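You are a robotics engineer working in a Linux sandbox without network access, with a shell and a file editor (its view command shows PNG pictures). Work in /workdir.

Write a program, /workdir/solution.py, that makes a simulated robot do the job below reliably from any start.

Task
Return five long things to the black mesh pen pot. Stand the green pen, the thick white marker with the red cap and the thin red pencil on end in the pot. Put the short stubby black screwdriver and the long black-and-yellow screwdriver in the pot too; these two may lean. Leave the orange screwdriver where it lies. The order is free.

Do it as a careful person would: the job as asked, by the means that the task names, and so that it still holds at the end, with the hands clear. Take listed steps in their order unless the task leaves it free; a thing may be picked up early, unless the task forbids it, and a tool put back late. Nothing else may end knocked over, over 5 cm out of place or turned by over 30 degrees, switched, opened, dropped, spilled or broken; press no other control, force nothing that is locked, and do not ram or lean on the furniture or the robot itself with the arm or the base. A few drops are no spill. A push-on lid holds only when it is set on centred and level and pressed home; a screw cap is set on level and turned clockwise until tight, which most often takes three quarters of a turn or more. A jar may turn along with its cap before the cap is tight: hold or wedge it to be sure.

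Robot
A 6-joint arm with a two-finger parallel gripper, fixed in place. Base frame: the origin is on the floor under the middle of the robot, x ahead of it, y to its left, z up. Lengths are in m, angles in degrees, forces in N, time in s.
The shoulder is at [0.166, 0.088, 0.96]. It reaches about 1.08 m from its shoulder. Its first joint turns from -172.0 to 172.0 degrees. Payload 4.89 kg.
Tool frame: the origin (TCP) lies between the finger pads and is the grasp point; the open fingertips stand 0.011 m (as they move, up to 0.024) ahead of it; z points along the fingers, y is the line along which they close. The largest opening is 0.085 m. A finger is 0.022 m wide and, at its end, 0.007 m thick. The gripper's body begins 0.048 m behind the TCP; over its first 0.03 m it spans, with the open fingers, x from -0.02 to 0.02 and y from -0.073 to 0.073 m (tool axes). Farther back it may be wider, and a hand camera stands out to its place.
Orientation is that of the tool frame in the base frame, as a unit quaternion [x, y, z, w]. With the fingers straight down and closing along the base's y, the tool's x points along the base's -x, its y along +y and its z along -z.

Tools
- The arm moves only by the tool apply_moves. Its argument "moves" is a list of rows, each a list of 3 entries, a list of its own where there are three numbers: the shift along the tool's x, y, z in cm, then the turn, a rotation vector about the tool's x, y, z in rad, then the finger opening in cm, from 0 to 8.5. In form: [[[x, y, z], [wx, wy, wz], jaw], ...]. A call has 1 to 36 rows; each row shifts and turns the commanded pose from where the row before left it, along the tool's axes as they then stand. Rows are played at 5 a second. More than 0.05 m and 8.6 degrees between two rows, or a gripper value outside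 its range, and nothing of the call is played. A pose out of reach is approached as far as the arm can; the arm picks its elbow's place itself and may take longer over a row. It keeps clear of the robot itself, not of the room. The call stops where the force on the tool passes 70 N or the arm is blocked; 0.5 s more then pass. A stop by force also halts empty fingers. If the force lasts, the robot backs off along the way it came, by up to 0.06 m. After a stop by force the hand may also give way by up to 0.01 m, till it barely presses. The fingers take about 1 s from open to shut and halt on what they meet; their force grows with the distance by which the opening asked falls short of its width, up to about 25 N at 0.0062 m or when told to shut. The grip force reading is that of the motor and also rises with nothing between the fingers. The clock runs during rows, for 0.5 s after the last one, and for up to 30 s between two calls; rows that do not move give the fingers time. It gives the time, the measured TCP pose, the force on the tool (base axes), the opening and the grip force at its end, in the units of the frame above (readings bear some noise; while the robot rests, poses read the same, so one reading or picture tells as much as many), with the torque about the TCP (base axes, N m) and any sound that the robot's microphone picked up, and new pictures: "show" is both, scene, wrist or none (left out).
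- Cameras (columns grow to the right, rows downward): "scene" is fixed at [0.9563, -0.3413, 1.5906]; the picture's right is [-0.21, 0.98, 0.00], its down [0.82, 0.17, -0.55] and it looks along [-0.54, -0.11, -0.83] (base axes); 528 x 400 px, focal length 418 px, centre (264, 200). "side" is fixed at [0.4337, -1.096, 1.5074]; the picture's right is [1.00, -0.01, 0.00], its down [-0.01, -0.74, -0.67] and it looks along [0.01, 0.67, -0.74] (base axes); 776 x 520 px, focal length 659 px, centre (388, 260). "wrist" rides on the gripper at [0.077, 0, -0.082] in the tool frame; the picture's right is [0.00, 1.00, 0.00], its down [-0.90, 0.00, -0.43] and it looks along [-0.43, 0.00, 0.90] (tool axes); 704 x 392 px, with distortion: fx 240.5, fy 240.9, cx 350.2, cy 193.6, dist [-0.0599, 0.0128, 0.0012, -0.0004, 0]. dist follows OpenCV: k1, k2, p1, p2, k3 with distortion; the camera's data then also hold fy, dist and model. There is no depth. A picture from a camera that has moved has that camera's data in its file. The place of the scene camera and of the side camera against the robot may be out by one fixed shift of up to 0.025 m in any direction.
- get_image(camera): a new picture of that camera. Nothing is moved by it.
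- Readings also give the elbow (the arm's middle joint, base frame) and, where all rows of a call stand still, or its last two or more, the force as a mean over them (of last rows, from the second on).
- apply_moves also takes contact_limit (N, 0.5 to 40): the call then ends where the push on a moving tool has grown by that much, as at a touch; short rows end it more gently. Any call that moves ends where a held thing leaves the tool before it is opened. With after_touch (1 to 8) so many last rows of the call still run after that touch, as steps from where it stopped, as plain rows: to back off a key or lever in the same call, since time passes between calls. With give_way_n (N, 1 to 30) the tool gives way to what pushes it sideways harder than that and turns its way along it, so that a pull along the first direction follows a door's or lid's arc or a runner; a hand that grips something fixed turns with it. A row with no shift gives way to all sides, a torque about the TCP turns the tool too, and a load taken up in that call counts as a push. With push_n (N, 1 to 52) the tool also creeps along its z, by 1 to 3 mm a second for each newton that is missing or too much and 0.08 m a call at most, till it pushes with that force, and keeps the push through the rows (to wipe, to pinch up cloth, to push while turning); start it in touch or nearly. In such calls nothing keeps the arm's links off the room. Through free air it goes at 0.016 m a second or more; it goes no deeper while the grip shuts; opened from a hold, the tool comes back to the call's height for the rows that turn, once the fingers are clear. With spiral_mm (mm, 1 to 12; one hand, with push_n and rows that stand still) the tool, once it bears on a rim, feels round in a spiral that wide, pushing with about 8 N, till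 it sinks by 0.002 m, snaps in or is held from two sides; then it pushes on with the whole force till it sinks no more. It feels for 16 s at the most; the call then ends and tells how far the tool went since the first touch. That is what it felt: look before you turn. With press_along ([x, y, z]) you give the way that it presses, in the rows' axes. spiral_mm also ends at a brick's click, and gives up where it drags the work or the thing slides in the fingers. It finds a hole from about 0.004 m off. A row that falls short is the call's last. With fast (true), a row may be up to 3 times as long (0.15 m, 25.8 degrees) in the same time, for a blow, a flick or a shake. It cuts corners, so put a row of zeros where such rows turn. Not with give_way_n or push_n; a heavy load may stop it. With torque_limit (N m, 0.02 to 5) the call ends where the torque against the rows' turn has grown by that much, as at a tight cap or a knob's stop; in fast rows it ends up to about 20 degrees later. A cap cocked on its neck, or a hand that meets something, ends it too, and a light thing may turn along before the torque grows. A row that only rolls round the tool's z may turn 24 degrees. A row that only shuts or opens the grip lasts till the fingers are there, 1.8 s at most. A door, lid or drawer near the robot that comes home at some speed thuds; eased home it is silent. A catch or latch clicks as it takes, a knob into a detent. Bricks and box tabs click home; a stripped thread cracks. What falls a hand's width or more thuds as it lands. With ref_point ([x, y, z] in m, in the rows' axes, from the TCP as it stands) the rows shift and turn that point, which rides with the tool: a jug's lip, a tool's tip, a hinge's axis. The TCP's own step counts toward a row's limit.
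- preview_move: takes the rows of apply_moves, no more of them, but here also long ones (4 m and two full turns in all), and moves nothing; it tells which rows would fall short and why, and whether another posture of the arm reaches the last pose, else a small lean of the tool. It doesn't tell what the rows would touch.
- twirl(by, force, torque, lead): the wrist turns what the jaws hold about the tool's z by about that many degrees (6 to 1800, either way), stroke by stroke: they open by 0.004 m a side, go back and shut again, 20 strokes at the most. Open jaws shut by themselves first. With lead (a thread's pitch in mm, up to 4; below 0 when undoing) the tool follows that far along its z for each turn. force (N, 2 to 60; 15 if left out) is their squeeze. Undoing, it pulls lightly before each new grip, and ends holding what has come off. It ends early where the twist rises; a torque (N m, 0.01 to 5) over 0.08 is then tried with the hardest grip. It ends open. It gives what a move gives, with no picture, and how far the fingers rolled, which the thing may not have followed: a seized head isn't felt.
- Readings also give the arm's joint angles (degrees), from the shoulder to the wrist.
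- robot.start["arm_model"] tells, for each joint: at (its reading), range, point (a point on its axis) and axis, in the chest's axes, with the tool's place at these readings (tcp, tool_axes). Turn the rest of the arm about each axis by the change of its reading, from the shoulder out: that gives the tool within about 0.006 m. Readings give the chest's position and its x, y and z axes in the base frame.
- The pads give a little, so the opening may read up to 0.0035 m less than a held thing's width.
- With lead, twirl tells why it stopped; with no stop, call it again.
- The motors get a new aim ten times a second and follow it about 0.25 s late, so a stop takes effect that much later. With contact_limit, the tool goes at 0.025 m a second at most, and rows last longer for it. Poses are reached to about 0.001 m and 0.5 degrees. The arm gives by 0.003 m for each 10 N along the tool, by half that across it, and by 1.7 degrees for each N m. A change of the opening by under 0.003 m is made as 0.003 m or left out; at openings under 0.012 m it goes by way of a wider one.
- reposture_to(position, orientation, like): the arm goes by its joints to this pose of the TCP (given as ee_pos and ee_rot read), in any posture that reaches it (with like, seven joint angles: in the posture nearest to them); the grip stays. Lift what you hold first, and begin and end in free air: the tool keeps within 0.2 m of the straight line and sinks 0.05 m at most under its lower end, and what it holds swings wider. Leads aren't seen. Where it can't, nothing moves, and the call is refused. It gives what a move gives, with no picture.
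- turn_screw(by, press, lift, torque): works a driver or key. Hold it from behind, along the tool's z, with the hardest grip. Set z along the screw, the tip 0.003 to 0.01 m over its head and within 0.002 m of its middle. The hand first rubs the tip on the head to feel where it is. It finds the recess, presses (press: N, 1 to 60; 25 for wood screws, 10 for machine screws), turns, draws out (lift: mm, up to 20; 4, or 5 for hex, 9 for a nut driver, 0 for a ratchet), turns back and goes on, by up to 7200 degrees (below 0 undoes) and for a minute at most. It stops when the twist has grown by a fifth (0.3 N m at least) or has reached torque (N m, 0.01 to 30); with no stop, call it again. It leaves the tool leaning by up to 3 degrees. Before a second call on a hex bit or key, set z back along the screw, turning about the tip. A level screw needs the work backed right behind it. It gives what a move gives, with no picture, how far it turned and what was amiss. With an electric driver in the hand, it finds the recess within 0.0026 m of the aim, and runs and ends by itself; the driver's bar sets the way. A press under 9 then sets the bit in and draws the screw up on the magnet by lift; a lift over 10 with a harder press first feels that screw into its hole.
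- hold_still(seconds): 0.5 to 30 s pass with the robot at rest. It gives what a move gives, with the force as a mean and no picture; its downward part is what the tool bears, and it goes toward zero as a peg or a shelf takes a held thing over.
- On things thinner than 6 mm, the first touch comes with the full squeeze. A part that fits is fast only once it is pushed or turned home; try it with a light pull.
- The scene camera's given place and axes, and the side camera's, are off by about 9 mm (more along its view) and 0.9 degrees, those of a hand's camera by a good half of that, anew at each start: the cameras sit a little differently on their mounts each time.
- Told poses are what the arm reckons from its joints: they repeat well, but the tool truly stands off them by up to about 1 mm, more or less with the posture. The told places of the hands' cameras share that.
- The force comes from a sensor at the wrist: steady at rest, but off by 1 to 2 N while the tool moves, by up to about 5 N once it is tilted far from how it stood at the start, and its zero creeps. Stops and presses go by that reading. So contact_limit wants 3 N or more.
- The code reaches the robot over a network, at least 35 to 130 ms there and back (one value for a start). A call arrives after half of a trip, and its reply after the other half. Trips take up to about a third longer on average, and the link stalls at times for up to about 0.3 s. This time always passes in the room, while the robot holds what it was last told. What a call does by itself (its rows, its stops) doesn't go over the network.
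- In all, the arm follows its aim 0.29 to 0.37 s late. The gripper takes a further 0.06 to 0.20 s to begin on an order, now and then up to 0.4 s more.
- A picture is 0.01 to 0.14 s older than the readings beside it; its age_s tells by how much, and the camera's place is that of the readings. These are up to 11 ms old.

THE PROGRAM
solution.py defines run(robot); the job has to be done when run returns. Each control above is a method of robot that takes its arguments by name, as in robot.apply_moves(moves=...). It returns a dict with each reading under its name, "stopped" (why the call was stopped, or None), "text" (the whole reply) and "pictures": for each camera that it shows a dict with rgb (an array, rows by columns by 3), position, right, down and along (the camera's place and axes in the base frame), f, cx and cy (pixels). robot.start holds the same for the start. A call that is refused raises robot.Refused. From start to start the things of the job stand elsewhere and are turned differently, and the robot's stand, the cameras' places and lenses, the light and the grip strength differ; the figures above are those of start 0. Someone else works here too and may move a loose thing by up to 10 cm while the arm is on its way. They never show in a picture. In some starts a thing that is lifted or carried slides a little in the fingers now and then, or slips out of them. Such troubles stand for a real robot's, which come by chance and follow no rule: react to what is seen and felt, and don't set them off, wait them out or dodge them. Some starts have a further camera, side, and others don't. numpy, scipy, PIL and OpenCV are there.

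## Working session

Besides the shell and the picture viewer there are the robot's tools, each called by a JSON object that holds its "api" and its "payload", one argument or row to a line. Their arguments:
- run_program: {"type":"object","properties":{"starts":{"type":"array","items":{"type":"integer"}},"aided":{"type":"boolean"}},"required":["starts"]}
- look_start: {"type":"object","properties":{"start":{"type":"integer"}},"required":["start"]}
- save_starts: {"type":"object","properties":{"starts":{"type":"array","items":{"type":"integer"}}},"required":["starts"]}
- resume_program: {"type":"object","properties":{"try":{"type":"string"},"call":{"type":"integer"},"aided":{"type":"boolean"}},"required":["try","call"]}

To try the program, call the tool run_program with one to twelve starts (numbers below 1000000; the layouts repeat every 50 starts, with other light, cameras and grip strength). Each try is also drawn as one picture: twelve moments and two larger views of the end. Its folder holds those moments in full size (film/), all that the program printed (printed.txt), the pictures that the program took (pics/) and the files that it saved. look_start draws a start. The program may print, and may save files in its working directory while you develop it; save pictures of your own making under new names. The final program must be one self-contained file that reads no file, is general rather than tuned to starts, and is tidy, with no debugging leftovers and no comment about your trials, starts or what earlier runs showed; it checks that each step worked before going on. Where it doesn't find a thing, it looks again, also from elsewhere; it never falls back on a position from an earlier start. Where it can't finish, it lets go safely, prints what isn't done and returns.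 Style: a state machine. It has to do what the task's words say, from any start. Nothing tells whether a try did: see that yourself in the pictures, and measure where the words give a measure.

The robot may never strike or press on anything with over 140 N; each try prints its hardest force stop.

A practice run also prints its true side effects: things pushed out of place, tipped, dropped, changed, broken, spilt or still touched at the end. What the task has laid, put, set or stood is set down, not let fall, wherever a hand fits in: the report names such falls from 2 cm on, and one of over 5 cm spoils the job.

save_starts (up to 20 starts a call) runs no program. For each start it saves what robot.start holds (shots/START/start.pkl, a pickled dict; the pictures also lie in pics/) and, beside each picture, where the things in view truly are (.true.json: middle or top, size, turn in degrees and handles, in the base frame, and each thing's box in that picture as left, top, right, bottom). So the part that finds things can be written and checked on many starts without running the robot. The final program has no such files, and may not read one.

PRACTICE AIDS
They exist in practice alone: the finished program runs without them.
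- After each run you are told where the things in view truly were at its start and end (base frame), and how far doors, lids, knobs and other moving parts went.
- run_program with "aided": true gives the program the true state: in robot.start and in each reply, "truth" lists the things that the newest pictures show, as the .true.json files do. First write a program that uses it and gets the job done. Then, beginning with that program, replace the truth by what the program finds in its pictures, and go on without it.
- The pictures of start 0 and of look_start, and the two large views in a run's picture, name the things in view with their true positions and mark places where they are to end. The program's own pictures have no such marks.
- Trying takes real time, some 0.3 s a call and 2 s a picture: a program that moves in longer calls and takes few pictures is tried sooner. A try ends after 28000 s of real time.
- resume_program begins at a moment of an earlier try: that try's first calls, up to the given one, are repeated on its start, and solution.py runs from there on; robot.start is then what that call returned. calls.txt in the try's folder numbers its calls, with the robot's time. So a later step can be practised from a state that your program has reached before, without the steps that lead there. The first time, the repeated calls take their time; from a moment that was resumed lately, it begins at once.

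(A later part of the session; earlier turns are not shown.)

{"api": "run_program", "payload": {
  "starts": [130,131,132,133,134,135,136,137,138,139],
  "aided": true
}}

```text
start 130: the program ran to its end; ended at 355 s after 187 calls; force stops 0; side effects: none; picture: runs/033_start130/film.png
truly, at the start (base frame, m): pen middle [0.692, -0.416, 0.755], turned -95.0 degrees; pen pot middle [0.52, -0.627, 0.799], turned 63.0 degrees; marker pen middle [0.517, -0.327, 0.759], turned -106.0 degrees; pencil middle [0.384, -0.503, 0.754], turned 171.0 degrees; stubby screwdriver middle [0.27, -0.346, 0.766], turned 24.0 degrees; flat screwdriver middle [0.25, -0.585, 0.765], turned 180.0 degrees
truly, at the end (base frame, m): pen middle [0.498, -0.62, 0.824], turned -35.0 degrees; pen pot middle [0.523, -0.63, 0.799], turned 63.0 degrees; marker pen middle [0.508, -0.645, 0.821], turned -58.0 degrees; pencil middle [0.537, -0.602, 0.839], turned 75.0 degrees; stubby screwdriver middle [0.535, -0.64, 0.801], turned 141.0 degrees; flat screwdriver middle [0.507, -0.594, 0.853], turned -67.0 degrees; blue backup stick middle [0.537, -0.775, 0.754], turned -70.0 degrees; memory card middle [0.598, -0.678, 0.751], turned -140.0 degrees; memory card middle [0.604, -0.728, 0.751], turned 162.0 degrees; orange rescue stick middle [0.527, -0.822, 0.754], turned -105.0 degrees; spare drive middle [0.6, -0.788, 0.751], turned -156.0 degrees; brass spacer middle [0.593, -0.847, 0.753], turned -75.0 degrees; brass spacer middle [0.615, -0.832, 0.753], turned -20.0 degrees; white data plug at the switch middle [0.465, -0.926, 0.765], turned 180.0 degrees; brass spacer middle [0.578, -0.875, 0.753], turned -118.0 degrees; brass spacer middle [0.612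, -0.862, 0.753], turned -160.0 degrees
truly, parts that move: right arrow key slides from 0 (shut) to 2 (open) mm: -0 at the start, -0 to -0 on the way, -0 at the end; down arrow key slides from 0 (shut) to 2 (open) mm: -0 at the start, -0 to -0 on the way, -0 at the end; up arrow key slides from 0 (shut) to 2 (open) mm: -0 at the start, -0 to -0 on the way, -0 at the end; right Ctrl key slides from 0 (shut) to 2 (open) mm: -0 at the start, -0 to -0 on the way, -0 at the end; Alt Gr key slides from 0 (shut) to 2 (open) mm: -0 at the start, -0 to -0 on the way, -0 at the end; right Shift key slides from 0 (shut) to 2 (open) mm: -0 at the start, -0 to -0 on the way, -0 at the end; Slash key slides from 0 (shut) to 2 (open) mm: -0 at the start, -0 to -0 on the way, -0 at the end; left arrow key slides from 0 (shut) to 2 (open) mm: -0 at the start, -0 to -0 on the way, -0 at the end
take: stopped in row 5: the held thing left the tool; the commanded pose is now the measured one

start 131: the program ran to its end; ended at 559 s after 280 calls; force stops 0; side effects: scale tare was pressed out of turn; picture: runs/033_start131/film.png
truly, at the start (base frame, m): pen middle [0.809, -0.373, 0.755], turned -137.0 degrees; pen pot middle [0.354, -0.728, 0.799], turned 161.0 degrees; marker pen middle [0.56, -0.398, 0.759], turned -104.0 degrees; pencil middle [0.305, -0.539, 0.754], turned -10.0 degrees; stubby screwdriver middle [0.467, -0.723, 0.766], turned 64.0 degrees; flat screwdriver middle [0.3, -0.635, 0.765], turned -180.0 degrees
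truly, at the end (base frame, m): pen middle [0.346, -0.707, 0.824], turned 110.0 degrees; pen pot middle [0.357, -0.732, 0.799], turned 161.0 degrees; marker pen middle [0.338, -0.737, 0.821], turned -72.0 degrees; pencil middle [0.381, -0.71, 0.84], turned 53.0 degrees; stubby screwdriver middle [0.367, -0.743, 0.801], turned 120.0 degrees; flat screwdriver middle [0.364, -0.693, 0.859], turned -111.0 degrees; parts scale middle [0.14, -0.771, 0.759], turned -180.0 degrees; pliers middle [0.201, -0.952, 0.758], turned 168.0 degrees; cross screwdriver middle [0.338, -0.985, 0.765], turned -94.0 degrees; steel parts dish middle [-0.07, -0.71, 0.771], turned 180.0 degrees; empty tape core middle [0.2, -1.05, 0.759], turned 180.0 degrees; blue backup stick middle [0.587, -0.825, 0.754], turned -70.0 degrees; insulating tape middle [0.265, -1.065, 0.759], turned 180.0 degrees
truly, parts that move: left arrow key slides from 0 (shut) to 2 (open) mm: -0 at the start, -0 to -0 on the way, -0 at the end; down arrow key slides from 0 (shut) to 2 (open) mm: -0 at the start, -0 to -0 on the way, -0 at the end; right arrow key slides from 0 (shut) to 2 (open) mm: -0 at the start, -0 to -0 on the way, -0 at the end; right Ctrl key slides from 0 (shut) to 2 (open) mm: -0 at the start, -0 to -0 on the way, -0 at the end; Alt Gr key slides from 0 (shut) to 2 (open) mm: -0 at the start, -0 to -0 on the way, -0 at the end; up arrow key slides from 0 (shut) to 2 (open) mm: -0 at the start, -0 to -0 on the way, -0 at the end; space bar slides from 0 (shut) to 2 (open) mm: -0 at the start, -0 to -0 on the way, -0 at the end; parts scale tare button slides from 0 (shut) to 2 (open) mm: -0 at the start, -0 to 1.2 on the way, -0 at the end
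take: the fingers met something beside the stubby screwdriver
take: the fingers met something beside the stubby screwdriver
take: the fingers missed the stubby screwdriver
take: the fingers missed the stubby screwdriver
take: the fingers missed the stubby screwdriver

start 132: the program ran to its end; ended at 586 s after 301 calls; force stops 0; side effects: none; picture: runs/033_start132/film.png
truly, at the start (base frame, m): pen middle [0.774, -0.543, 0.755], turned -7.0 degrees; pen pot middle [0.252, -0.787, 0.799], turned 42.0 degrees; marker pen middle [0.654, -0.428, 0.759], turned 146.0 degrees; pencil middle [0.383, -0.512, 0.754], turned -31.0 degrees; stubby screwdriver middle [0.374, -0.681, 0.766], turned -102.0 degrees; flat screwdriver middle [0.253, -0.61, 0.765], turned 97.0 degrees; parts scale tare button middle [0.035, -0.684, 0.769], slid to -0.0 (shut 0.0, open 0.002); nut middle [-0.098, -0.698, 0.768], turned -180.0 degrees; nut middle [-0.142, -0.694, 0.768], turned -130.0 degrees; steel parts dish middle [-0.12, -0.71, 0.771], turned 180.0 degrees; nut middle [-0.124, -0.73, 0.768], turned -155.0 degrees; parts scale middle [0.09, -0.77, 0.759], turned 180.0 degrees; sponge middle [-0.135, -0.85, 0.766]
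truly, at the end (base frame, m): pen middle [0.24, -0.769, 0.822], turned -55.0 degrees; pen pot middle [0.252, -0.787, 0.799], turned 42.0 degrees; marker pen middle [0.233, -0.792, 0.821], turned 65.0 degrees; pencil middle [0.274, -0.766, 0.839], turned 68.0 degrees; stubby screwdriver middle [0.257, -0.799, 0.801], turned 87.0 degrees; flat screwdriver middle [0.246, -0.749, 0.858], turned -94.0 degrees; parts scale middle [0.09, -0.77, 0.759], turned 180.0 degrees; parts scale tare button middle [0.035, -0.684, 0.769], slid to -0.0 (shut 0.0, open 0.002); pliers middle [0.151, -0.952, 0.758], turned 168.0 degrees; cross screwdriver middle [0.288, -0.985, 0.765], turned -94.0 degrees; nut middle [-0.098, -0.698, 0.768], turned -180.0 degrees; nut middle [-0.124, -0.73, 0.768], turned -155.0 degrees; steel parts dish middle [-0.12, -0.71, 0.771], turned 180.0 degrees; empty tape core middle [0.15, -1.05, 0.759], turned 180.0 degrees; nut middle [-0.142, -0.694, 0.768], turned -130.0 degrees; sponge middle [-0.135, -0.85, 0.766]
truly, parts that move: parts scale tare button slides from 0 (shut) to 2 (open) mm: -0 at the start, -0 to -0 on the way, -0 at the end; right arrow key slides from 0 (shut) to 2 (open) mm: -0 at the start, -0 to -0 on the way, -0 at the end; down arrow key slides from 0 (shut) to 2 (open) mm: -0 at the start, -0 to -0 on the way, -0 at the end; up arrow key slides from 0 (shut) to 2 (open) mm: -0 at the start, -0 to -0 on the way, -0 at the end; left arrow key slides from 0 (shut) to 2 (open) mm: -0 at the start, -0 to -0 on the way, -0 at the end; right Shift key slides from 0 (shut) to 2 (open) mm: -0 at the start, -0 to -0 on the way, -0 at the end; Enter key slides from 0 (shut) to 2 (open) mm: -0 at the start, -0 to -0 on the way, -0 at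 the end; right Ctrl key slides from 0 (shut) to 2 (open) mm: -0 at the start, -0 to -0 on the way, -0 at the end
carry: stopped in row 21: the held thing left the tool; the commanded pose is now the measured one
lay: stopped in row 5: the held thing left the tool; the commanded pose is now the measured one
carry: stopped in row 5: the held thing left the tool; the commanded pose is now the measured one
take: stopped in row 5: the held thing left the tool; the commanded pose is now the measured one

start 133: the program ran to its end; ended at 326 s after 165 calls; force stops 0; side effects: none; picture: runs/033_start133/film.png
truly, at the start (base frame, m): pen middle [0.724, -0.378, 0.755], turned 94.0 degrees; pen pot middle [0.523, -0.69, 0.799], turned 10.0 degrees; marker pen middle [0.487, -0.502, 0.759], turned -141.0 degrees; pencil middle [0.673, -0.49, 0.754], turned 2.0 degrees; stubby screwdriver middle [0.357, -0.361, 0.766], turned -94.0 degrees; flat screwdriver middle [0.283, -0.671, 0.765], turned 83.0 degrees; parts scale tare button middle [0.085, -0.634, 0.769], slid to -0.0 (shut 0.0, open 0.002); nut middle [-0.048, -0.648, 0.768], turned -180.0 degrees; parts scale middle [0.14, -0.72, 0.759], turned 180.0 degrees
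truly, at the end (base frame, m): pen middle [0.501, -0.678, 0.824], turned 153.0 degrees; pen pot middle [0.524, -0.691, 0.799], turned 10.0 degrees; marker pen middle [0.508, -0.705, 0.821], turned -59.0 degrees; pencil middle [0.543, -0.666, 0.84], turned -122.0 degrees; stubby screwdriver middle [0.536, -0.701, 0.801], turned 130.0 degrees; flat screwdriver middle [0.514, -0.652, 0.857], turned -81.0 degrees; blue backup stick middle [0.587, -0.775, 0.754], turned -70.0 degrees; orange rescue stick middle [0.577, -0.822, 0.754], turned -105.0 degrees; memory card middle [0.648, -0.678, 0.751], turned -140.0 degrees; memory card middle [0.654, -0.728, 0.751], turned 162.0 degrees; cross screwdriver middle [0.338, -0.935, 0.765], turned -94.0 degrees; white data plug at the switch middle [0.515, -0.926, 0.765], turned -180.0 degrees; spare drive middle [0.65, -0.788, 0.751], turned -156.0 degrees; brass spacer middle [0.643, -0.847, 0.753], turned -75.0 degrees; red power slider middle [0.45, -0.99, 0.783], slid to 0.011 (shut 0.0, open 0.011); brass spacer middle [0.628, -0.875, 0.753], turned -118.0 degrees
truly, parts that move: parts scale tare button slides from 0 (shut) to 2 (open) mm: -0 at the start, -0 to -0 on the way, -0 at the end; right arrow key slides from 0 (shut) to 2 (open) mm: -0 at the start, -0 to -0 on the way, -0 at the end; down arrow key slides from 0 (shut) to 2 (open) mm: -0 at the start, -0 to -0 on the way, -0 at the end; left arrow key slides from 0 (shut) to 2 (open) mm: -0 at the start, -0 to -0 on the way, -0 at the end; up arrow key slides from 0 (shut) to 2 (open) mm: -0 at the start, -0 to -0 on the way, -0 at the end; red power slider slides from 0 (shut) to 11 (open) mm: 11 at the start, 11 to 11 on the way, 11 at the end

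start 134: the program ran to its end; ended at 429 s after 210 calls; force stops 0; side effects: none; picture: runs/033_start134/film.png
truly, at the start (base frame, m): pen middle [0.679, -0.39, 0.755], turned -55.0 degrees; pen pot middle [0.418, -0.716, 0.799], turned -159.0 degrees; marker pen middle [0.488, -0.416, 0.759], turned 166.0 degrees; pencil middle [0.483, -0.489, 0.754], turned -19.0 degrees; stubby screwdriver middle [0.256, -0.555, 0.766], turned 44.0 degrees; flat screwdriver middle [0.3, -0.635, 0.765], turned -180.0 degrees
truly, at the end (base frame, m): pen middle [0.397, -0.704, 0.824], turned 125.0 degrees; pen pot middle [0.42, -0.721, 0.799], turned -159.0 degrees; marker pen middle [0.402, -0.733, 0.821], turned -68.0 degrees; pencil middle [0.439, -0.696, 0.839], turned 58.0 degrees; stubby screwdriver middle [0.429, -0.734, 0.801], turned 127.0 degrees; flat screwdriver middle [0.414, -0.687, 0.86], turned -96.0 degrees; parts scale middle [0.14, -0.77, 0.759], turned 180.0 degrees; cross screwdriver middle [0.338, -0.985, 0.765], turned -94.0 degrees; pliers middle [0.201, -0.952, 0.758], turned 168.0 degrees; blue backup stick middle [0.587, -0.825, 0.754], turned -70.0 degrees; orange rescue stick middle [0.577, -0.872, 0.754], turned -105.0 degrees; white data plug at the switch middle [0.515, -0.976, 0.765], turned -180.0 degrees; red power slider middle [0.45, -1.04, 0.783], slid to 0.011 (shut 0.0, open 0.011); memory card middle [0.648, -0.728, 0.751], turned -140.0 degrees; memory card middle [0.654, -0.778, 0.751], turned 162.0 degrees; network switch middle [0.5, -1.023, 0.765], turned -180.0 degrees
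truly, parts that move: down arrow key slides from 0 (shut) to 2 (open) mm: -0 at the start, -0 to -0 on the way, -0 at the end; right arrow key slides from 0 (shut) to 2 (open) mm: -0 at the start, -0 to -0 on the way, -0 at the end; left arrow key slides from 0 (shut) to 2 (open) mm: -0 at the start, -0 to -0 on the way, -0 at the end; right Ctrl key slides from 0 (shut) to 2 (open) mm: -0 at the start, -0 to -0 on the way, -0 at the end; up arrow key slides from 0 (shut) to 2 (open) mm: -0 at the start, -0 to -0 on the way, -0 at the end; Alt Gr key slides from 0 (shut) to 2 (open) mm: -0 at the start, -0 to -0 on the way, -0 at the end; right Shift key slides from 0 (shut) to 2 (open) mm: -0 at the start, -0 to -0 on the way, -0 at the end; parts scale tare button slides from 0 (shut) to 2 (open) mm: -0 at the start, -0 to -0 on the way, -0 at the end
lay: stopped in row 4: the held thing left the tool; the commanded pose is now the measured one

start 135: the program ran to its end; ended at 329 s after 173 calls; force stops 0; side effects: none; picture: runs/033_start135/film.png
truly, at the start (base frame, m): pen middle [0.457, -0.387, 0.755], turned 29.0 degrees; pen pot middle [0.276, -0.687, 0.799], turned 99.0 degrees; marker pen middle [0.624, -0.356, 0.759], turned -32.0 degrees; pencil middle [0.522, -0.675, 0.754], turned 121.0 degrees; stubby screwdriver middle [0.318, -0.427, 0.766], turned -5.0 degrees; flat screwdriver middle [0.25, -0.585, 0.765], turned 180.0 degrees; parts scale tare button middle [0.035, -0.634, 0.769], slid to -0.0 (shut 0.0, open 0.002)
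truly, at the end (base frame, m): pen middle [0.26, -0.667, 0.824], turned 118.0 degrees; pen pot middle [0.277, -0.688, 0.799], turned 100.0 degrees; marker pen middle [0.256, -0.696, 0.822], turned 42.0 degrees; pencil middle [0.301, -0.668, 0.839], turned 38.0 degrees; stubby screwdriver middle [0.284, -0.702, 0.801], turned 117.0 degrees; flat screwdriver middle [0.268, -0.65, 0.852], turned -81.0 degrees; parts scale middle [0.09, -0.72, 0.759], turned 180.0 degrees; pliers middle [0.15, -0.902, 0.758], turned 168.0 degrees; cross screwdriver middle [0.288, -0.935, 0.765], turned -94.0 degrees; steel parts dish middle [-0.12, -0.66, 0.771], turned 180.0 degrees; nut middle [-0.124, -0.68, 0.768], turned -155.0 degrees; nut middle [-0.142, -0.644, 0.768], turned -130.0 degrees
truly, parts that move: parts scale tare button slides from 0 (shut) to 2 (open) mm: -0 at the start, -0 to -0 on the way, -0 at the end; right arrow key slides from 0 (shut) to 2 (open) mm: -0 at the start, -0 to -0 on the way, -0 at the end; down arrow key slides from 0 (shut) to 2 (open) mm: -0 at the start, -0 to -0 on the way, -0 at the end; up arrow key slides from 0 (shut) to 2 (open) mm: -0 at the start, -0 to -0 on the way, -0 at the end; left arrow key slides from 0 (shut) to 2 (open) mm: -0 at the start, -0 to -0 on the way, -0 at the end; red power slider slides from 0 (shut) to 11 (open) mm: 11 at the start, 11 to 11 on the way, 11 at the end; right Ctrl key slides from 0 (shut) to 2 (open) mm: -0 at the start, -0 to -0 on the way, -0 at the end; Alt Gr key slides from 0 (shut) to 2 (open) mm: -0 at the start, -0 to -0 on the way, -0 at the end

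start 136: the program ran to its end; ended at 348 s after 183 calls; force stops 0; side effects: none; picture: runs/033_start136/film.png
truly, at the start (base frame, m): pen middle [0.684, -0.451, 0.755], turned 59.0 degrees; pen pot middle [0.486, -0.717, 0.799], turned -37.0 degrees; marker pen middle [0.774, -0.401, 0.759], turned -79.0 degrees; pencil middle [0.538, -0.428, 0.754], turned -56.0 degrees; stubby screwdriver middle [0.37, -0.478, 0.766], turned -129.0 degrees; flat screwdriver middle [0.3, -0.585, 0.765], turned -180.0 degrees; parts scale tare button middle [0.085, -0.634, 0.769], slid to -0.0 (shut 0.0, open 0.002); nut middle [-0.048, -0.648, 0.768], turned -180.0 degrees; nut middle [-0.092, -0.644, 0.768], turned -130.0 degrees; steel parts dish middle [-0.07, -0.66, 0.771], turned 180.0 degrees; nut middle [-0.074, -0.68, 0.768], turned -155.0 degrees; parts scale middle [0.14, -0.72, 0.759], turned 180.0 degrees
truly, at the end (base frame, m): pen middle [0.463, -0.702, 0.824], turned 129.0 degrees; pen pot middle [0.486, -0.717, 0.799], turned -37.0 degrees; marker pen middle [0.469, -0.73, 0.821], turned -63.0 degrees; pencil middle [0.508, -0.695, 0.839], turned 26.0 degrees; stubby screwdriver middle [0.496, -0.728, 0.801], turned 129.0 degrees; flat screwdriver middle [0.472, -0.68, 0.851], turned -77.0 degrees; cross screwdriver middle [0.338, -0.935, 0.765], turned -94.0 degrees; blue backup stick middle [0.587, -0.775, 0.754], turned -70.0 degrees; orange rescue stick middle [0.577, -0.822, 0.754], turned -105.0 degrees; white data plug at the switch middle [0.515, -0.926, 0.765], turned -180.0 degrees; parts scale middle [0.14, -0.72, 0.759], turned 180.0 degrees; red power slider middle [0.45, -0.99, 0.783], slid to 0.011 (shut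 0.0, open 0.011); pliers middle [0.201, -0.902, 0.758], turned 168.0 degrees; memory card middle [0.648, -0.678, 0.751], turned -140.0 degrees; network switch middle [0.5, -0.973, 0.765], turned -180.0 degrees; memory card middle [0.654, -0.728, 0.751], turned 162.0 degrees
truly, parts that move: parts scale tare button slides from 0 (shut) to 2 (open) mm: -0 at the start, -0 to -0 on the way, -0 at the end; right arrow key slides from 0 (shut) to 2 (open) mm: -0 at the start, -0 to -0 on the way, -0 at the end; down arrow key slides from 0 (shut) to 2 (open) mm: -0 at the start, -0 to -0 on the way, -0 at the end; left arrow key slides from 0 (shut) to 2 (open) mm: -0 at the start, -0 to -0 on the way, -0 at the end; up arrow key slides from 0 (shut) to 2 (open) mm: -0 at the start, -0 to -0 on the way, -0 at the end; right Ctrl key slides from 0 (shut) to 2 (open) mm: -0 at the start, -0 to -0 on the way, -0 at the end; Alt Gr key slides from 0 (shut) to 2 (open) mm: -0 at the start, -0 to -0 on the way, -0 at the end; right Shift key slides from 0 (shut) to 2 (open) mm: -0 at the start, -0 to -0 on the way, -0 at the end

start 137: the program ran to its end; ended at 322 s after 165 calls; force stops 0; side effects: none; picture: runs/033_start137/film.png
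truly, at the start (base frame, m): pen middle [0.711, -0.41, 0.755], turned -54.0 degrees; pen pot middle [0.354, -0.718, 0.799], turned -76.0 degrees; marker pen middle [0.584, -0.431, 0.759], turned -69.0 degrees; pencil middle [0.256, -0.496, 0.754], turned -39.0 degrees; stubby screwdriver middle [0.515, -0.42, 0.766], turned -91.0 degrees; flat screwdriver middle [0.348, -0.62, 0.765], turned 179.0 degrees
truly, at the end (base frame, m): pen middle [0.338, -0.698, 0.824], turned -57.0 degrees; pen pot middle [0.355, -0.719, 0.799], turned -76.0 degrees; marker pen middle [0.336, -0.728, 0.821], turned -71.0 degrees; pencil middle [0.377, -0.697, 0.839], turned 53.0 degrees; stubby screwdriver middle [0.365, -0.732, 0.801], turned 119.0 degrees; flat screwdriver middle [0.354, -0.68, 0.858], turned -99.0 degrees; parts scale middle [0.09, -0.77, 0.759], turned 180.0 degrees; parts scale tare button middle [0.035, -0.684, 0.769], slid to -0.0 (shut 0.0, open 0.002); pliers middle [0.15, -0.952, 0.758], turned 168.0 degrees; cross screwdriver middle [0.288, -0.985, 0.765], turned -94.0 degrees; blue backup stick middle [0.537, -0.825, 0.754], turned -70.0 degrees; orange rescue stick middle [0.527, -0.872, 0.754], turned -105.0 degrees; white data plug at the switch middle [0.465, -0.976, 0.765], turned 180.0 degrees; red power slider middle [0.4, -1.04, 0.783], slid to 0.011 (shut 0.0, open 0.011); memory card middle [0.598, -0.728, 0.751], turned -140.0 degrees
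truly, parts that move: down arrow key slides from 0 (shut) to 2 (open) mm: -0 at the start, -0 to -0 on the way, -0 at the end; right arrow key slides from 0 (shut) to 2 (open) mm: -0 at the start, -0 to -0 on the way, -0 at the end; left arrow key slides from 0 (shut) to 2 (open) mm: -0 at the start, -0 to -0 on the way, -0 at the end; right Ctrl key slides from 0 (shut) to 2 (open) mm: -0 at the start, -0 to -0 on the way, -0 at the end; up arrow key slides from 0 (shut) to 2 (open) mm: -0 at the start, -0 to -0 on the way, -0 at the end; Alt Gr key slides from 0 (shut) to 2 (open) mm: -0 at the start, -0 to -0 on the way, -0 at the end; right Shift key slides from 0 (shut) to 2 (open) mm: -0 at the start, -0 to -0 on the way, -0 at the end; parts scale tare button slides from 0 (shut) to 2 (open) mm: -0 at the start, -0 to -0 on the way, -0 at the end

start 138: the program ran to its end; ended at 372 s after 183 calls; force stops 0; side effects: none; picture: runs/033_start138/film.png
truly, at the start (base frame, m): pen middle [0.944, -0.413, 0.755], turned 97.0 degrees; pen pot middle [0.555, -0.728, 0.799], turned -10.0 degrees; marker pen middle [0.614, -0.607, 0.759], turned 50.0 degrees; pencil middle [0.516, -0.545, 0.754], turned -106.0 degrees; stubby screwdriver middle [0.352, -0.812, 0.766], turned 37.0 degrees; flat screwdriver middle [0.341, -0.599, 0.765], turned 91.0 degrees; parts scale tare button middle [0.135, -0.684, 0.769], slid to -0.0 (shut 0.0, open 0.002); parts scale middle [0.19, -0.77, 0.759], turned 180.0 degrees; nut middle [0.002, -0.698, 0.768], turned -180.0 degrees
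truly, at the end (base frame, m): pen middle [0.535, -0.709, 0.824], turned 140.0 degrees; pen pot middle [0.555, -0.728, 0.799], turned -10.0 degrees; marker pen middle [0.533, -0.736, 0.821], turned -59.0 degrees; pencil middle [0.571, -0.702, 0.839], turned -117.0 degrees; stubby screwdriver middle [0.566, -0.739, 0.801], turned 132.0 degrees; flat screwdriver middle [0.542, -0.692, 0.858], turned -87.0 degrees; blue backup stick middle [0.637, -0.825, 0.754], turned -70.0 degrees; orange rescue stick middle [0.627, -0.872, 0.754], turned -105.0 degrees; cross screwdriver middle [0.388, -0.985, 0.765], turned -94.0 degrees; memory card middle [0.698, -0.728, 0.751], turned -140.0 degrees; memory card middle [0.704, -0.778, 0.751], turned 162.0 degrees; white data plug at the switch middle [0.565, -0.976, 0.765], turned -180.0 degrees; parts scale middle [0.19, -0.77, 0.759], turned 180.0 degrees; spare drive middle [0.7, -0.838, 0.751], turned -156.0 degrees; red power slider middle [0.5, -1.04, 0.783], slid to 0.011 (shut 0.0, open 0.011); brass spacer middle [0.693, -0.897, 0.753], turned -75.0 degrees
truly, parts that move: parts scale tare button slides from 0 (shut) to 2 (open) mm: -0 at the start, -0 to -0 on the way, -0 at the end; Alt Gr key slides from 0 (shut) to 2 (open) mm: -0 at the start, -0 to -0 on the way, -0 at the end; right Ctrl key slides from 0 (shut) to 2 (open) mm: -0 at the start, -0 to -0 on the way, -0 at the end; space bar slides from 0 (shut) to 2 (open) mm: -0 at the start, -0 to -0 on the way, -0 at the end; Alt key slides from 0 (shut) to 2 (open) mm: -0 at the start, -0 to -0 on the way, -0 at the end; M key slides from 0 (shut) to 2 (open) mm: -0 at the start, -0 to -0 on the way, -0 at the end; Comma key slides from 0 (shut) to 2 (open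) mm: -0 at the start, -0 to -0 on the way, -0 at the end; N key slides from 0 (shut) to 2 (open) mm: -0 at the start, -0 to -0 on the way, -0 at the end

start 139: the program ran to its end; ended at 364 s after 183 calls; force stops 0; side effects: none; picture: runs/033_start139/film.png
truly, at the start (base frame, m): pen middle [0.639, -0.352, 0.755], turned 39.0 degrees; pen pot middle [0.326, -0.74, 0.799], turned 63.0 degrees; marker pen middle [0.484, -0.341, 0.759], turned 86.0 degrees; pencil middle [0.519, -0.475, 0.754], turned 33.0 degrees; stubby screwdriver middle [0.282, -0.456, 0.766], turned 105.0 degrees; flat screwdriver middle [0.3, -0.585, 0.765], turned -180.0 degrees
truly, at the end (base frame, m): pen middle [0.311, -0.72, 0.823], turned 111.0 degrees; pen pot middle [0.327, -0.741, 0.799], turned 63.0 degrees; marker pen middle [0.305, -0.75, 0.821], turned -74.0 degrees; pencil middle [0.349, -0.719, 0.839], turned 48.0 degrees; stubby screwdriver middle [0.335, -0.754, 0.801], turned 117.0 degrees; flat screwdriver middle [0.325, -0.701, 0.857], turned -99.0 degrees; parts scale middle [0.14, -0.72, 0.759], turned 180.0 degrees; parts scale tare button middle [0.085, -0.634, 0.769], slid to -0.0 (shut 0.0, open 0.002); pliers middle [0.201, -0.902, 0.758], turned 168.0 degrees; cross screwdriver middle [0.338, -0.935, 0.765], turned -94.0 degrees; empty tape core middle [0.2, -1.0, 0.759], turned 180.0 degrees; nut middle [-0.048, -0.648, 0.768], turned -180.0 degrees; insulating tape middle [0.265, -1.015, 0.759], turned 180.0 degrees; nut middle [-0.074, -0.68, 0.768], turned -155.0 degrees; steel parts dish middle [-0.07, -0.66, 0.771], turned 180.0 degrees; sponge middle [-0.085, -0.8, 0.766]
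truly, parts that move: right arrow key slides from 0 (shut) to 2 (open) mm: -0 at the start, -0 to -0 on the way, -0 at the end; down arrow key slides from 0 (shut) to 2 (open) mm: -0 at the start, -0 to -0 on the way, -0 at the end; left arrow key slides from 0 (shut) to 2 (open) mm: -0 at the start, -0 to -0 on the way, -0 at the end; up arrow key slides from 0 (shut) to 2 (open) mm: -0 at the start, -0 to -0 on the way, -0 at the end; right Ctrl key slides from 0 (shut) to 2 (open) mm: -0 at the start, -0 to -0 on the way, -0 at the end; parts scale tare button slides from 0 (shut) to 2 (open) mm: -0 at the start, -0 to -0 on the way, -0 at the end; red power slider slides from 0 (shut) to 11 (open) mm: 11 at the start, 11 to 11 on the way, 11 at the end
```

```bash
cd /workdir && wc -l src/*.py && cat runs/033_start131/trace.txt | head -120
```

```text
   79 src/a_head.py
  102 src/b_things.py
   36 src/b_things2.py
  146 src/c_view.py
  264 src/c_view2.py
  132 src/c_view3.py
  125 src/d_arm.py
  150 src/e_room.py
  216 src/f_plan.py
  158 src/g_eyes.py
  399 src/h_job.py
 1807 total
  20    34 survey   locate_pot ok 0.65 err [3. 0.]
  20    34 survey   locate drvr 0.70 [ 0.303 -0.635] err -3 -0 -2 yaw -1
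  20    34 survey   locate pncl 0.86 [ 0.308 -0.54 ] err 3 -0 0 yaw 0
  20    34 survey   locate pen 0.66 [ 0.812 -0.375] err -0 4 1 yaw -1
  20    34 survey   locate mark 0.86 [ 0.563 -0.4  ] err 1 3 1 yaw 0
  20    34 survey   locate stub 0.52 [ 0.106 -0.687] err 356 -46 52 yaw 118
  20    34 survey   bench 0.7505 mount [ 2.5  4.4 -8.   9.1  9.7 -3.2]
  22    55 approach locate stub 0.52 [ 0.12  -0.685] err 337 -76 49 yaw 122
  25    60 approach locate stub 0.50 [ 0.117 -0.686] err 340 -74 50 yaw 122
  26    62 approach stub end -1 slant 35 potting 1 -> take
  27    64 take       touch dz 16.7 F [-1.8, 2.3, 4.1]
  27    64 take     TROUBLE stub Trouble('the fingers met something beside the stubby screwdriver') gap 24.0 at [ 0.071 -0.691  0.791]
  30    66 approach locate stub 0.54 [ 0.12  -0.685] err 338 -72 49 yaw 122
  33    72 approach locate stub 0.51 [ 0.117 -0.686] err 342 -68 50 yaw 121
  34    74 approach stub end -1 slant 35 potting 1 -> take
  35    76 take       touch dz 17.0 F [-1.8, 2.8, 4.3]
  35    76 take     TROUBLE stub Trouble('the fingers met something beside the stubby screwdriver') gap 24.0 at [ 0.071 -0.691  0.792]
  38    84 approach locate stub 0.54 [ 0.122 -0.685] err 336 -73 49 yaw 122
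  41    89 approach locate stub 0.45 [ 0.119 -0.691] err 341 -61 50 yaw 121
  42    91 approach stub end 1 slant 90 potting 0 -> take
  43    93 take       touch dz 13.4 F [-0.3, 0.1, 0.4]
  45    96 take     TROUBLE stub Trouble('the fingers missed the stubby screwdriver') gap 0.0 at [ 0.145 -0.689  0.792]
  51   107 search   locate drvr 0.76 [ 0.301 -0.635] err -1 0 -2 yaw -1
  51   107 search   locate pncl 0.88 [ 0.308 -0.54 ] err 4 -1 0 yaw 0
  51   107 search   locate stub 0.45 [ 0.188 -0.64 ] err -281 64 -43 yaw -68
  53   115 approach locate stub 0.51 [ 0.196 -0.638] err -273 66 -42 yaw -68
  56   120 approach locate stub 0.52 [ 0.194 -0.639] err -273 72 -42 yaw -67
  57   122 approach stub end 1 slant 90 potting 0 -> take
  58   124 take       touch dz 13.3 F [0.0, 0.7, 2.0]
  60   127 take     TROUBLE stub Trouble('the fingers missed the stubby screwdriver') gap 0.0 at [ 0.168 -0.638  0.789]
  66   136 search   locate drvr 0.76 [ 0.301 -0.635] err -1 0 -2 yaw -1
  66   136 search   locate pncl 0.87 [ 0.308 -0.54 ] err 3 -1 0 yaw 0
  66   136 search   locate stub 0.57 [ 0.108 -0.687] err 347 -85 50 yaw 124
  68   144 approach locate stub NO [0.53, 0.48, 0.34]
  71   150 approach locate stub NO [0.52, 0.52, 0.51]
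  72   152 approach stub end -1 slant 90 potting 0 -> take
  73   154 take       touch dz 13.5 F [-0.1, 0.4, 0.9]
  75   157 take     TROUBLE stub Trouble('the fingers missed the stubby screwdriver') gap 0.0 at [ 0.13  -0.686  0.792]
  81   166 search   locate drvr 0.72 [ 0.302 -0.635] err -1 -0 -2 yaw -0
  81   166 search   locate pncl 0.86 [ 0.309 -0.54 ] err 4 -0 0 yaw 1
  81   166 search   locate stub NO [0.53, 0.45, 0.39]
  99   205 search   locate drvr 0.68 [ 0.303 -0.635] err -3 -0 -2 yaw -1
  99   205 search   locate pncl 0.86 [ 0.308 -0.54 ] err 3 -0 0 yaw 0
  99   205 search   locate pen 0.67 [ 0.811 -0.376] err -0 3 1 yaw -1
  99   205 search   locate mark 0.86 [ 0.563 -0.4  ] err 1 3 1 yaw 1
  99   205 search   locate stub 0.66 [ 0.47  -0.723] err 2 -2 -1 yaw -1
 101   217 approach locate stub 0.74 [ 0.469 -0.723] err 1 -1 -1 yaw -0
 104   222 approach locate stub 0.76 [ 0.469 -0.722] err 1 -1 -1 yaw -1
 105   224 approach stub end -1 slant 75 potting 0 -> take
 107   229 take       touch dz -4.4 F [-0.5, -0.8, 0.9]
 110   233 take     slant 75 place -26 gap 35.6
 113   242 lay        touch z 25 F [0.4, -0.7, 0.7]
 119   249 approach locate stub 0.68 [ 0.47  -0.572] err 3 -2 -1 yaw -0
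 122   254 approach locate stub 0.71 [ 0.47  -0.572] err 3 -2 -1 yaw -1
 123   258 approach stub end -1 slant 35 potting 1 -> take
 125   263 take       touch dz -1.9 F [1.2, -1.8, 0.7]
 128   267 take     slant 35 place 27 gap 5.9
 130   271 carry    locate_pot ok 0.77 err [ 2. -0.]
 130   271 carry    held 0.68 -> insert
 130   271 carry    slot r 18 az 18 hand 20 -> insert
 133   276 insert   pot_strayed ok 0.00 err [ 2. -0.]
 135   283 insert     touch foot [ 10. -15.   2.] F [-2.2, -0.1, 0.8]
 135   283 insert   -> release
 146   299 verify   locate_pot ok 0.77 err [ 2. -0.]
 146   299 verify     stub 0.36 lean 2 az 54 err 2 -2 -2 yaw -142 true 7
 148   304 approach locate mark 0.85 [ 0.563 -0.4  ] err 2 3 1 yaw 1
 151   309 approach locate mark 0.86 [ 0.563 -0.401] err 2 3 1 yaw 1
 152   310 approach mark end -1 slant 45 potting 1 -> take
 154   315 take       touch dz -2.9 F [0.1, 0.6, 1.0]
 157   319 take     slant 45 place 44 gap 20.0
 159   322 carry    locate_pot ok 0.74 err [3. 0.]
 159   322 carry    held 0.72 -> insert
 159   322 carry    slot r 22 az -93 hand 0 -> insert
 162   327 insert   pot_strayed ok 0.00 err [3. 0.]
 164   334 insert     touch foot [-21.  -5.   4.] F [-1.3, -0.3, 0.6]
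 164   334 insert   -> release
 175   349 verify   locate_pot ok 0.64 err [ 2. -0.]
 175   349 verify     stub 0.36 lean 2 az 54 err 2 -2 -2 yaw -142 true 7
 175   349 verify     mark 0.69 lean 0 az 121 err 0 -2 -2 yaw 93 true 0
 177   355 approach locate pen 0.68 [ 0.81  -0.376] err 1 3 1 yaw -1
 180   360 approach locate pen 0.76 [ 0.81  -0.376] err 1 3 1 yaw -1
 181   361 approach pen end -1 slant 45 potting 1 -> take
 183   366 take       touch dz -2.4 F [-0.8, 1.6, 1.0]
 186   370 take     slant 45 place 40 gap 8.8
 188   374 carry    locate_pot ok 0.61 err [3. 0.]
 188   374 carry    held 0.77 -> insert
 188   374 carry    slot r 14 az -165 hand 0 -> insert
 191   379 insert   pot_strayed ok 0.00 err [3. 0.]
 193   386 insert     touch foot [-7. 13.  2.] F [-2.4, -0.9, 1.1]
 193   386 insert   -> release
 204   402 verify   locate_pot ok 0.60 err [2. 0.]
 204   402 verify     stub 0.36 lean 2 az 54 err 2 -2 -2 yaw -142 true 7
 204   402 verify     mark 0.64 lean 0 az 65 err 2 0 -3 yaw 61 true 0
 204   402 verify     pen 0.41 lean 10 az -172 err 1 -2 2 yaw 2 true 9
 206   407 approach locate pncl 0.80 [ 0.308 -0.54 ] err 3 -0 0 yaw 0
 209   412 approach locate pncl 0.87 [ 0.308 -0.54 ] err 3 0 0 yaw 0
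 210   413 approach pncl end -1 slant 45 potting 1 -> take
 212   418 take       touch dz -1.9 F [2.2, -1.8, 0.4]
 215   422 take     slant 45 place 50 gap 7.7
 217   425 carry    locate_pot ok 0.54 err [ 3. -0.]
 217   425 carry    held 0.69 -> insert
 217   425 carry    slot r 16 az 118 hand 0 -> insert
 220   431 insert   pot_strayed ok 0.00 err [ 3. -0.]
 222   438 insert     touch foot [14. 12.  3.] F [-1.6, -0.9, 1.2]
 222   438 insert   -> release
 233   453 verify   locate_pot ok 0.55 err [ 2. -0.]
 233   453 verify     stub 0.36 lean 2 az 54 err 2 -2 -2 yaw -142 true 7
 233   453 verify     mark 0.65 lean 1 az 43 err 2 1 -3 yaw 39 true 0
 233   453 verify     pen 0.41 lean 10 az -167 err 1 -2 2 yaw 7 true 9
 233   453 verify     pncl 0.66 lean 8 az 117 err 1 -3 -2 yaw -0 true 3
 235   462 approach locate drvr 0.77 [ 0.303 -0.635] err -3 0 -2 yaw -1
 238   470 approach locate drvr 0.62 [ 0.303 -0.636] err -3 1 -2 yaw -0
 239   471 approach drvr end -1 slant 60 potting 0 -> take
 241   476 take       touch dz -3.8 F [-1.6, 0.6, 1.6]
 244   481 take     slant 60 place -45 gap 33.2
 247   493 lay        touch z 25 F [-0.9, 0.5, 1.1]
 253   505 approach locate drvr 0.69 [ 0.303 -0.605] err -3 0 -2 yaw -1
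 256   514 approach locate drvr 0.57 [ 0.305 -0.605] err -5 -0 -2 yaw -1
 257   515 approach drvr end 1 slant 45 potting 1 -> take
 259   520 take       touch dz -3.3 F [2.2, -2.1, 0.6]
```

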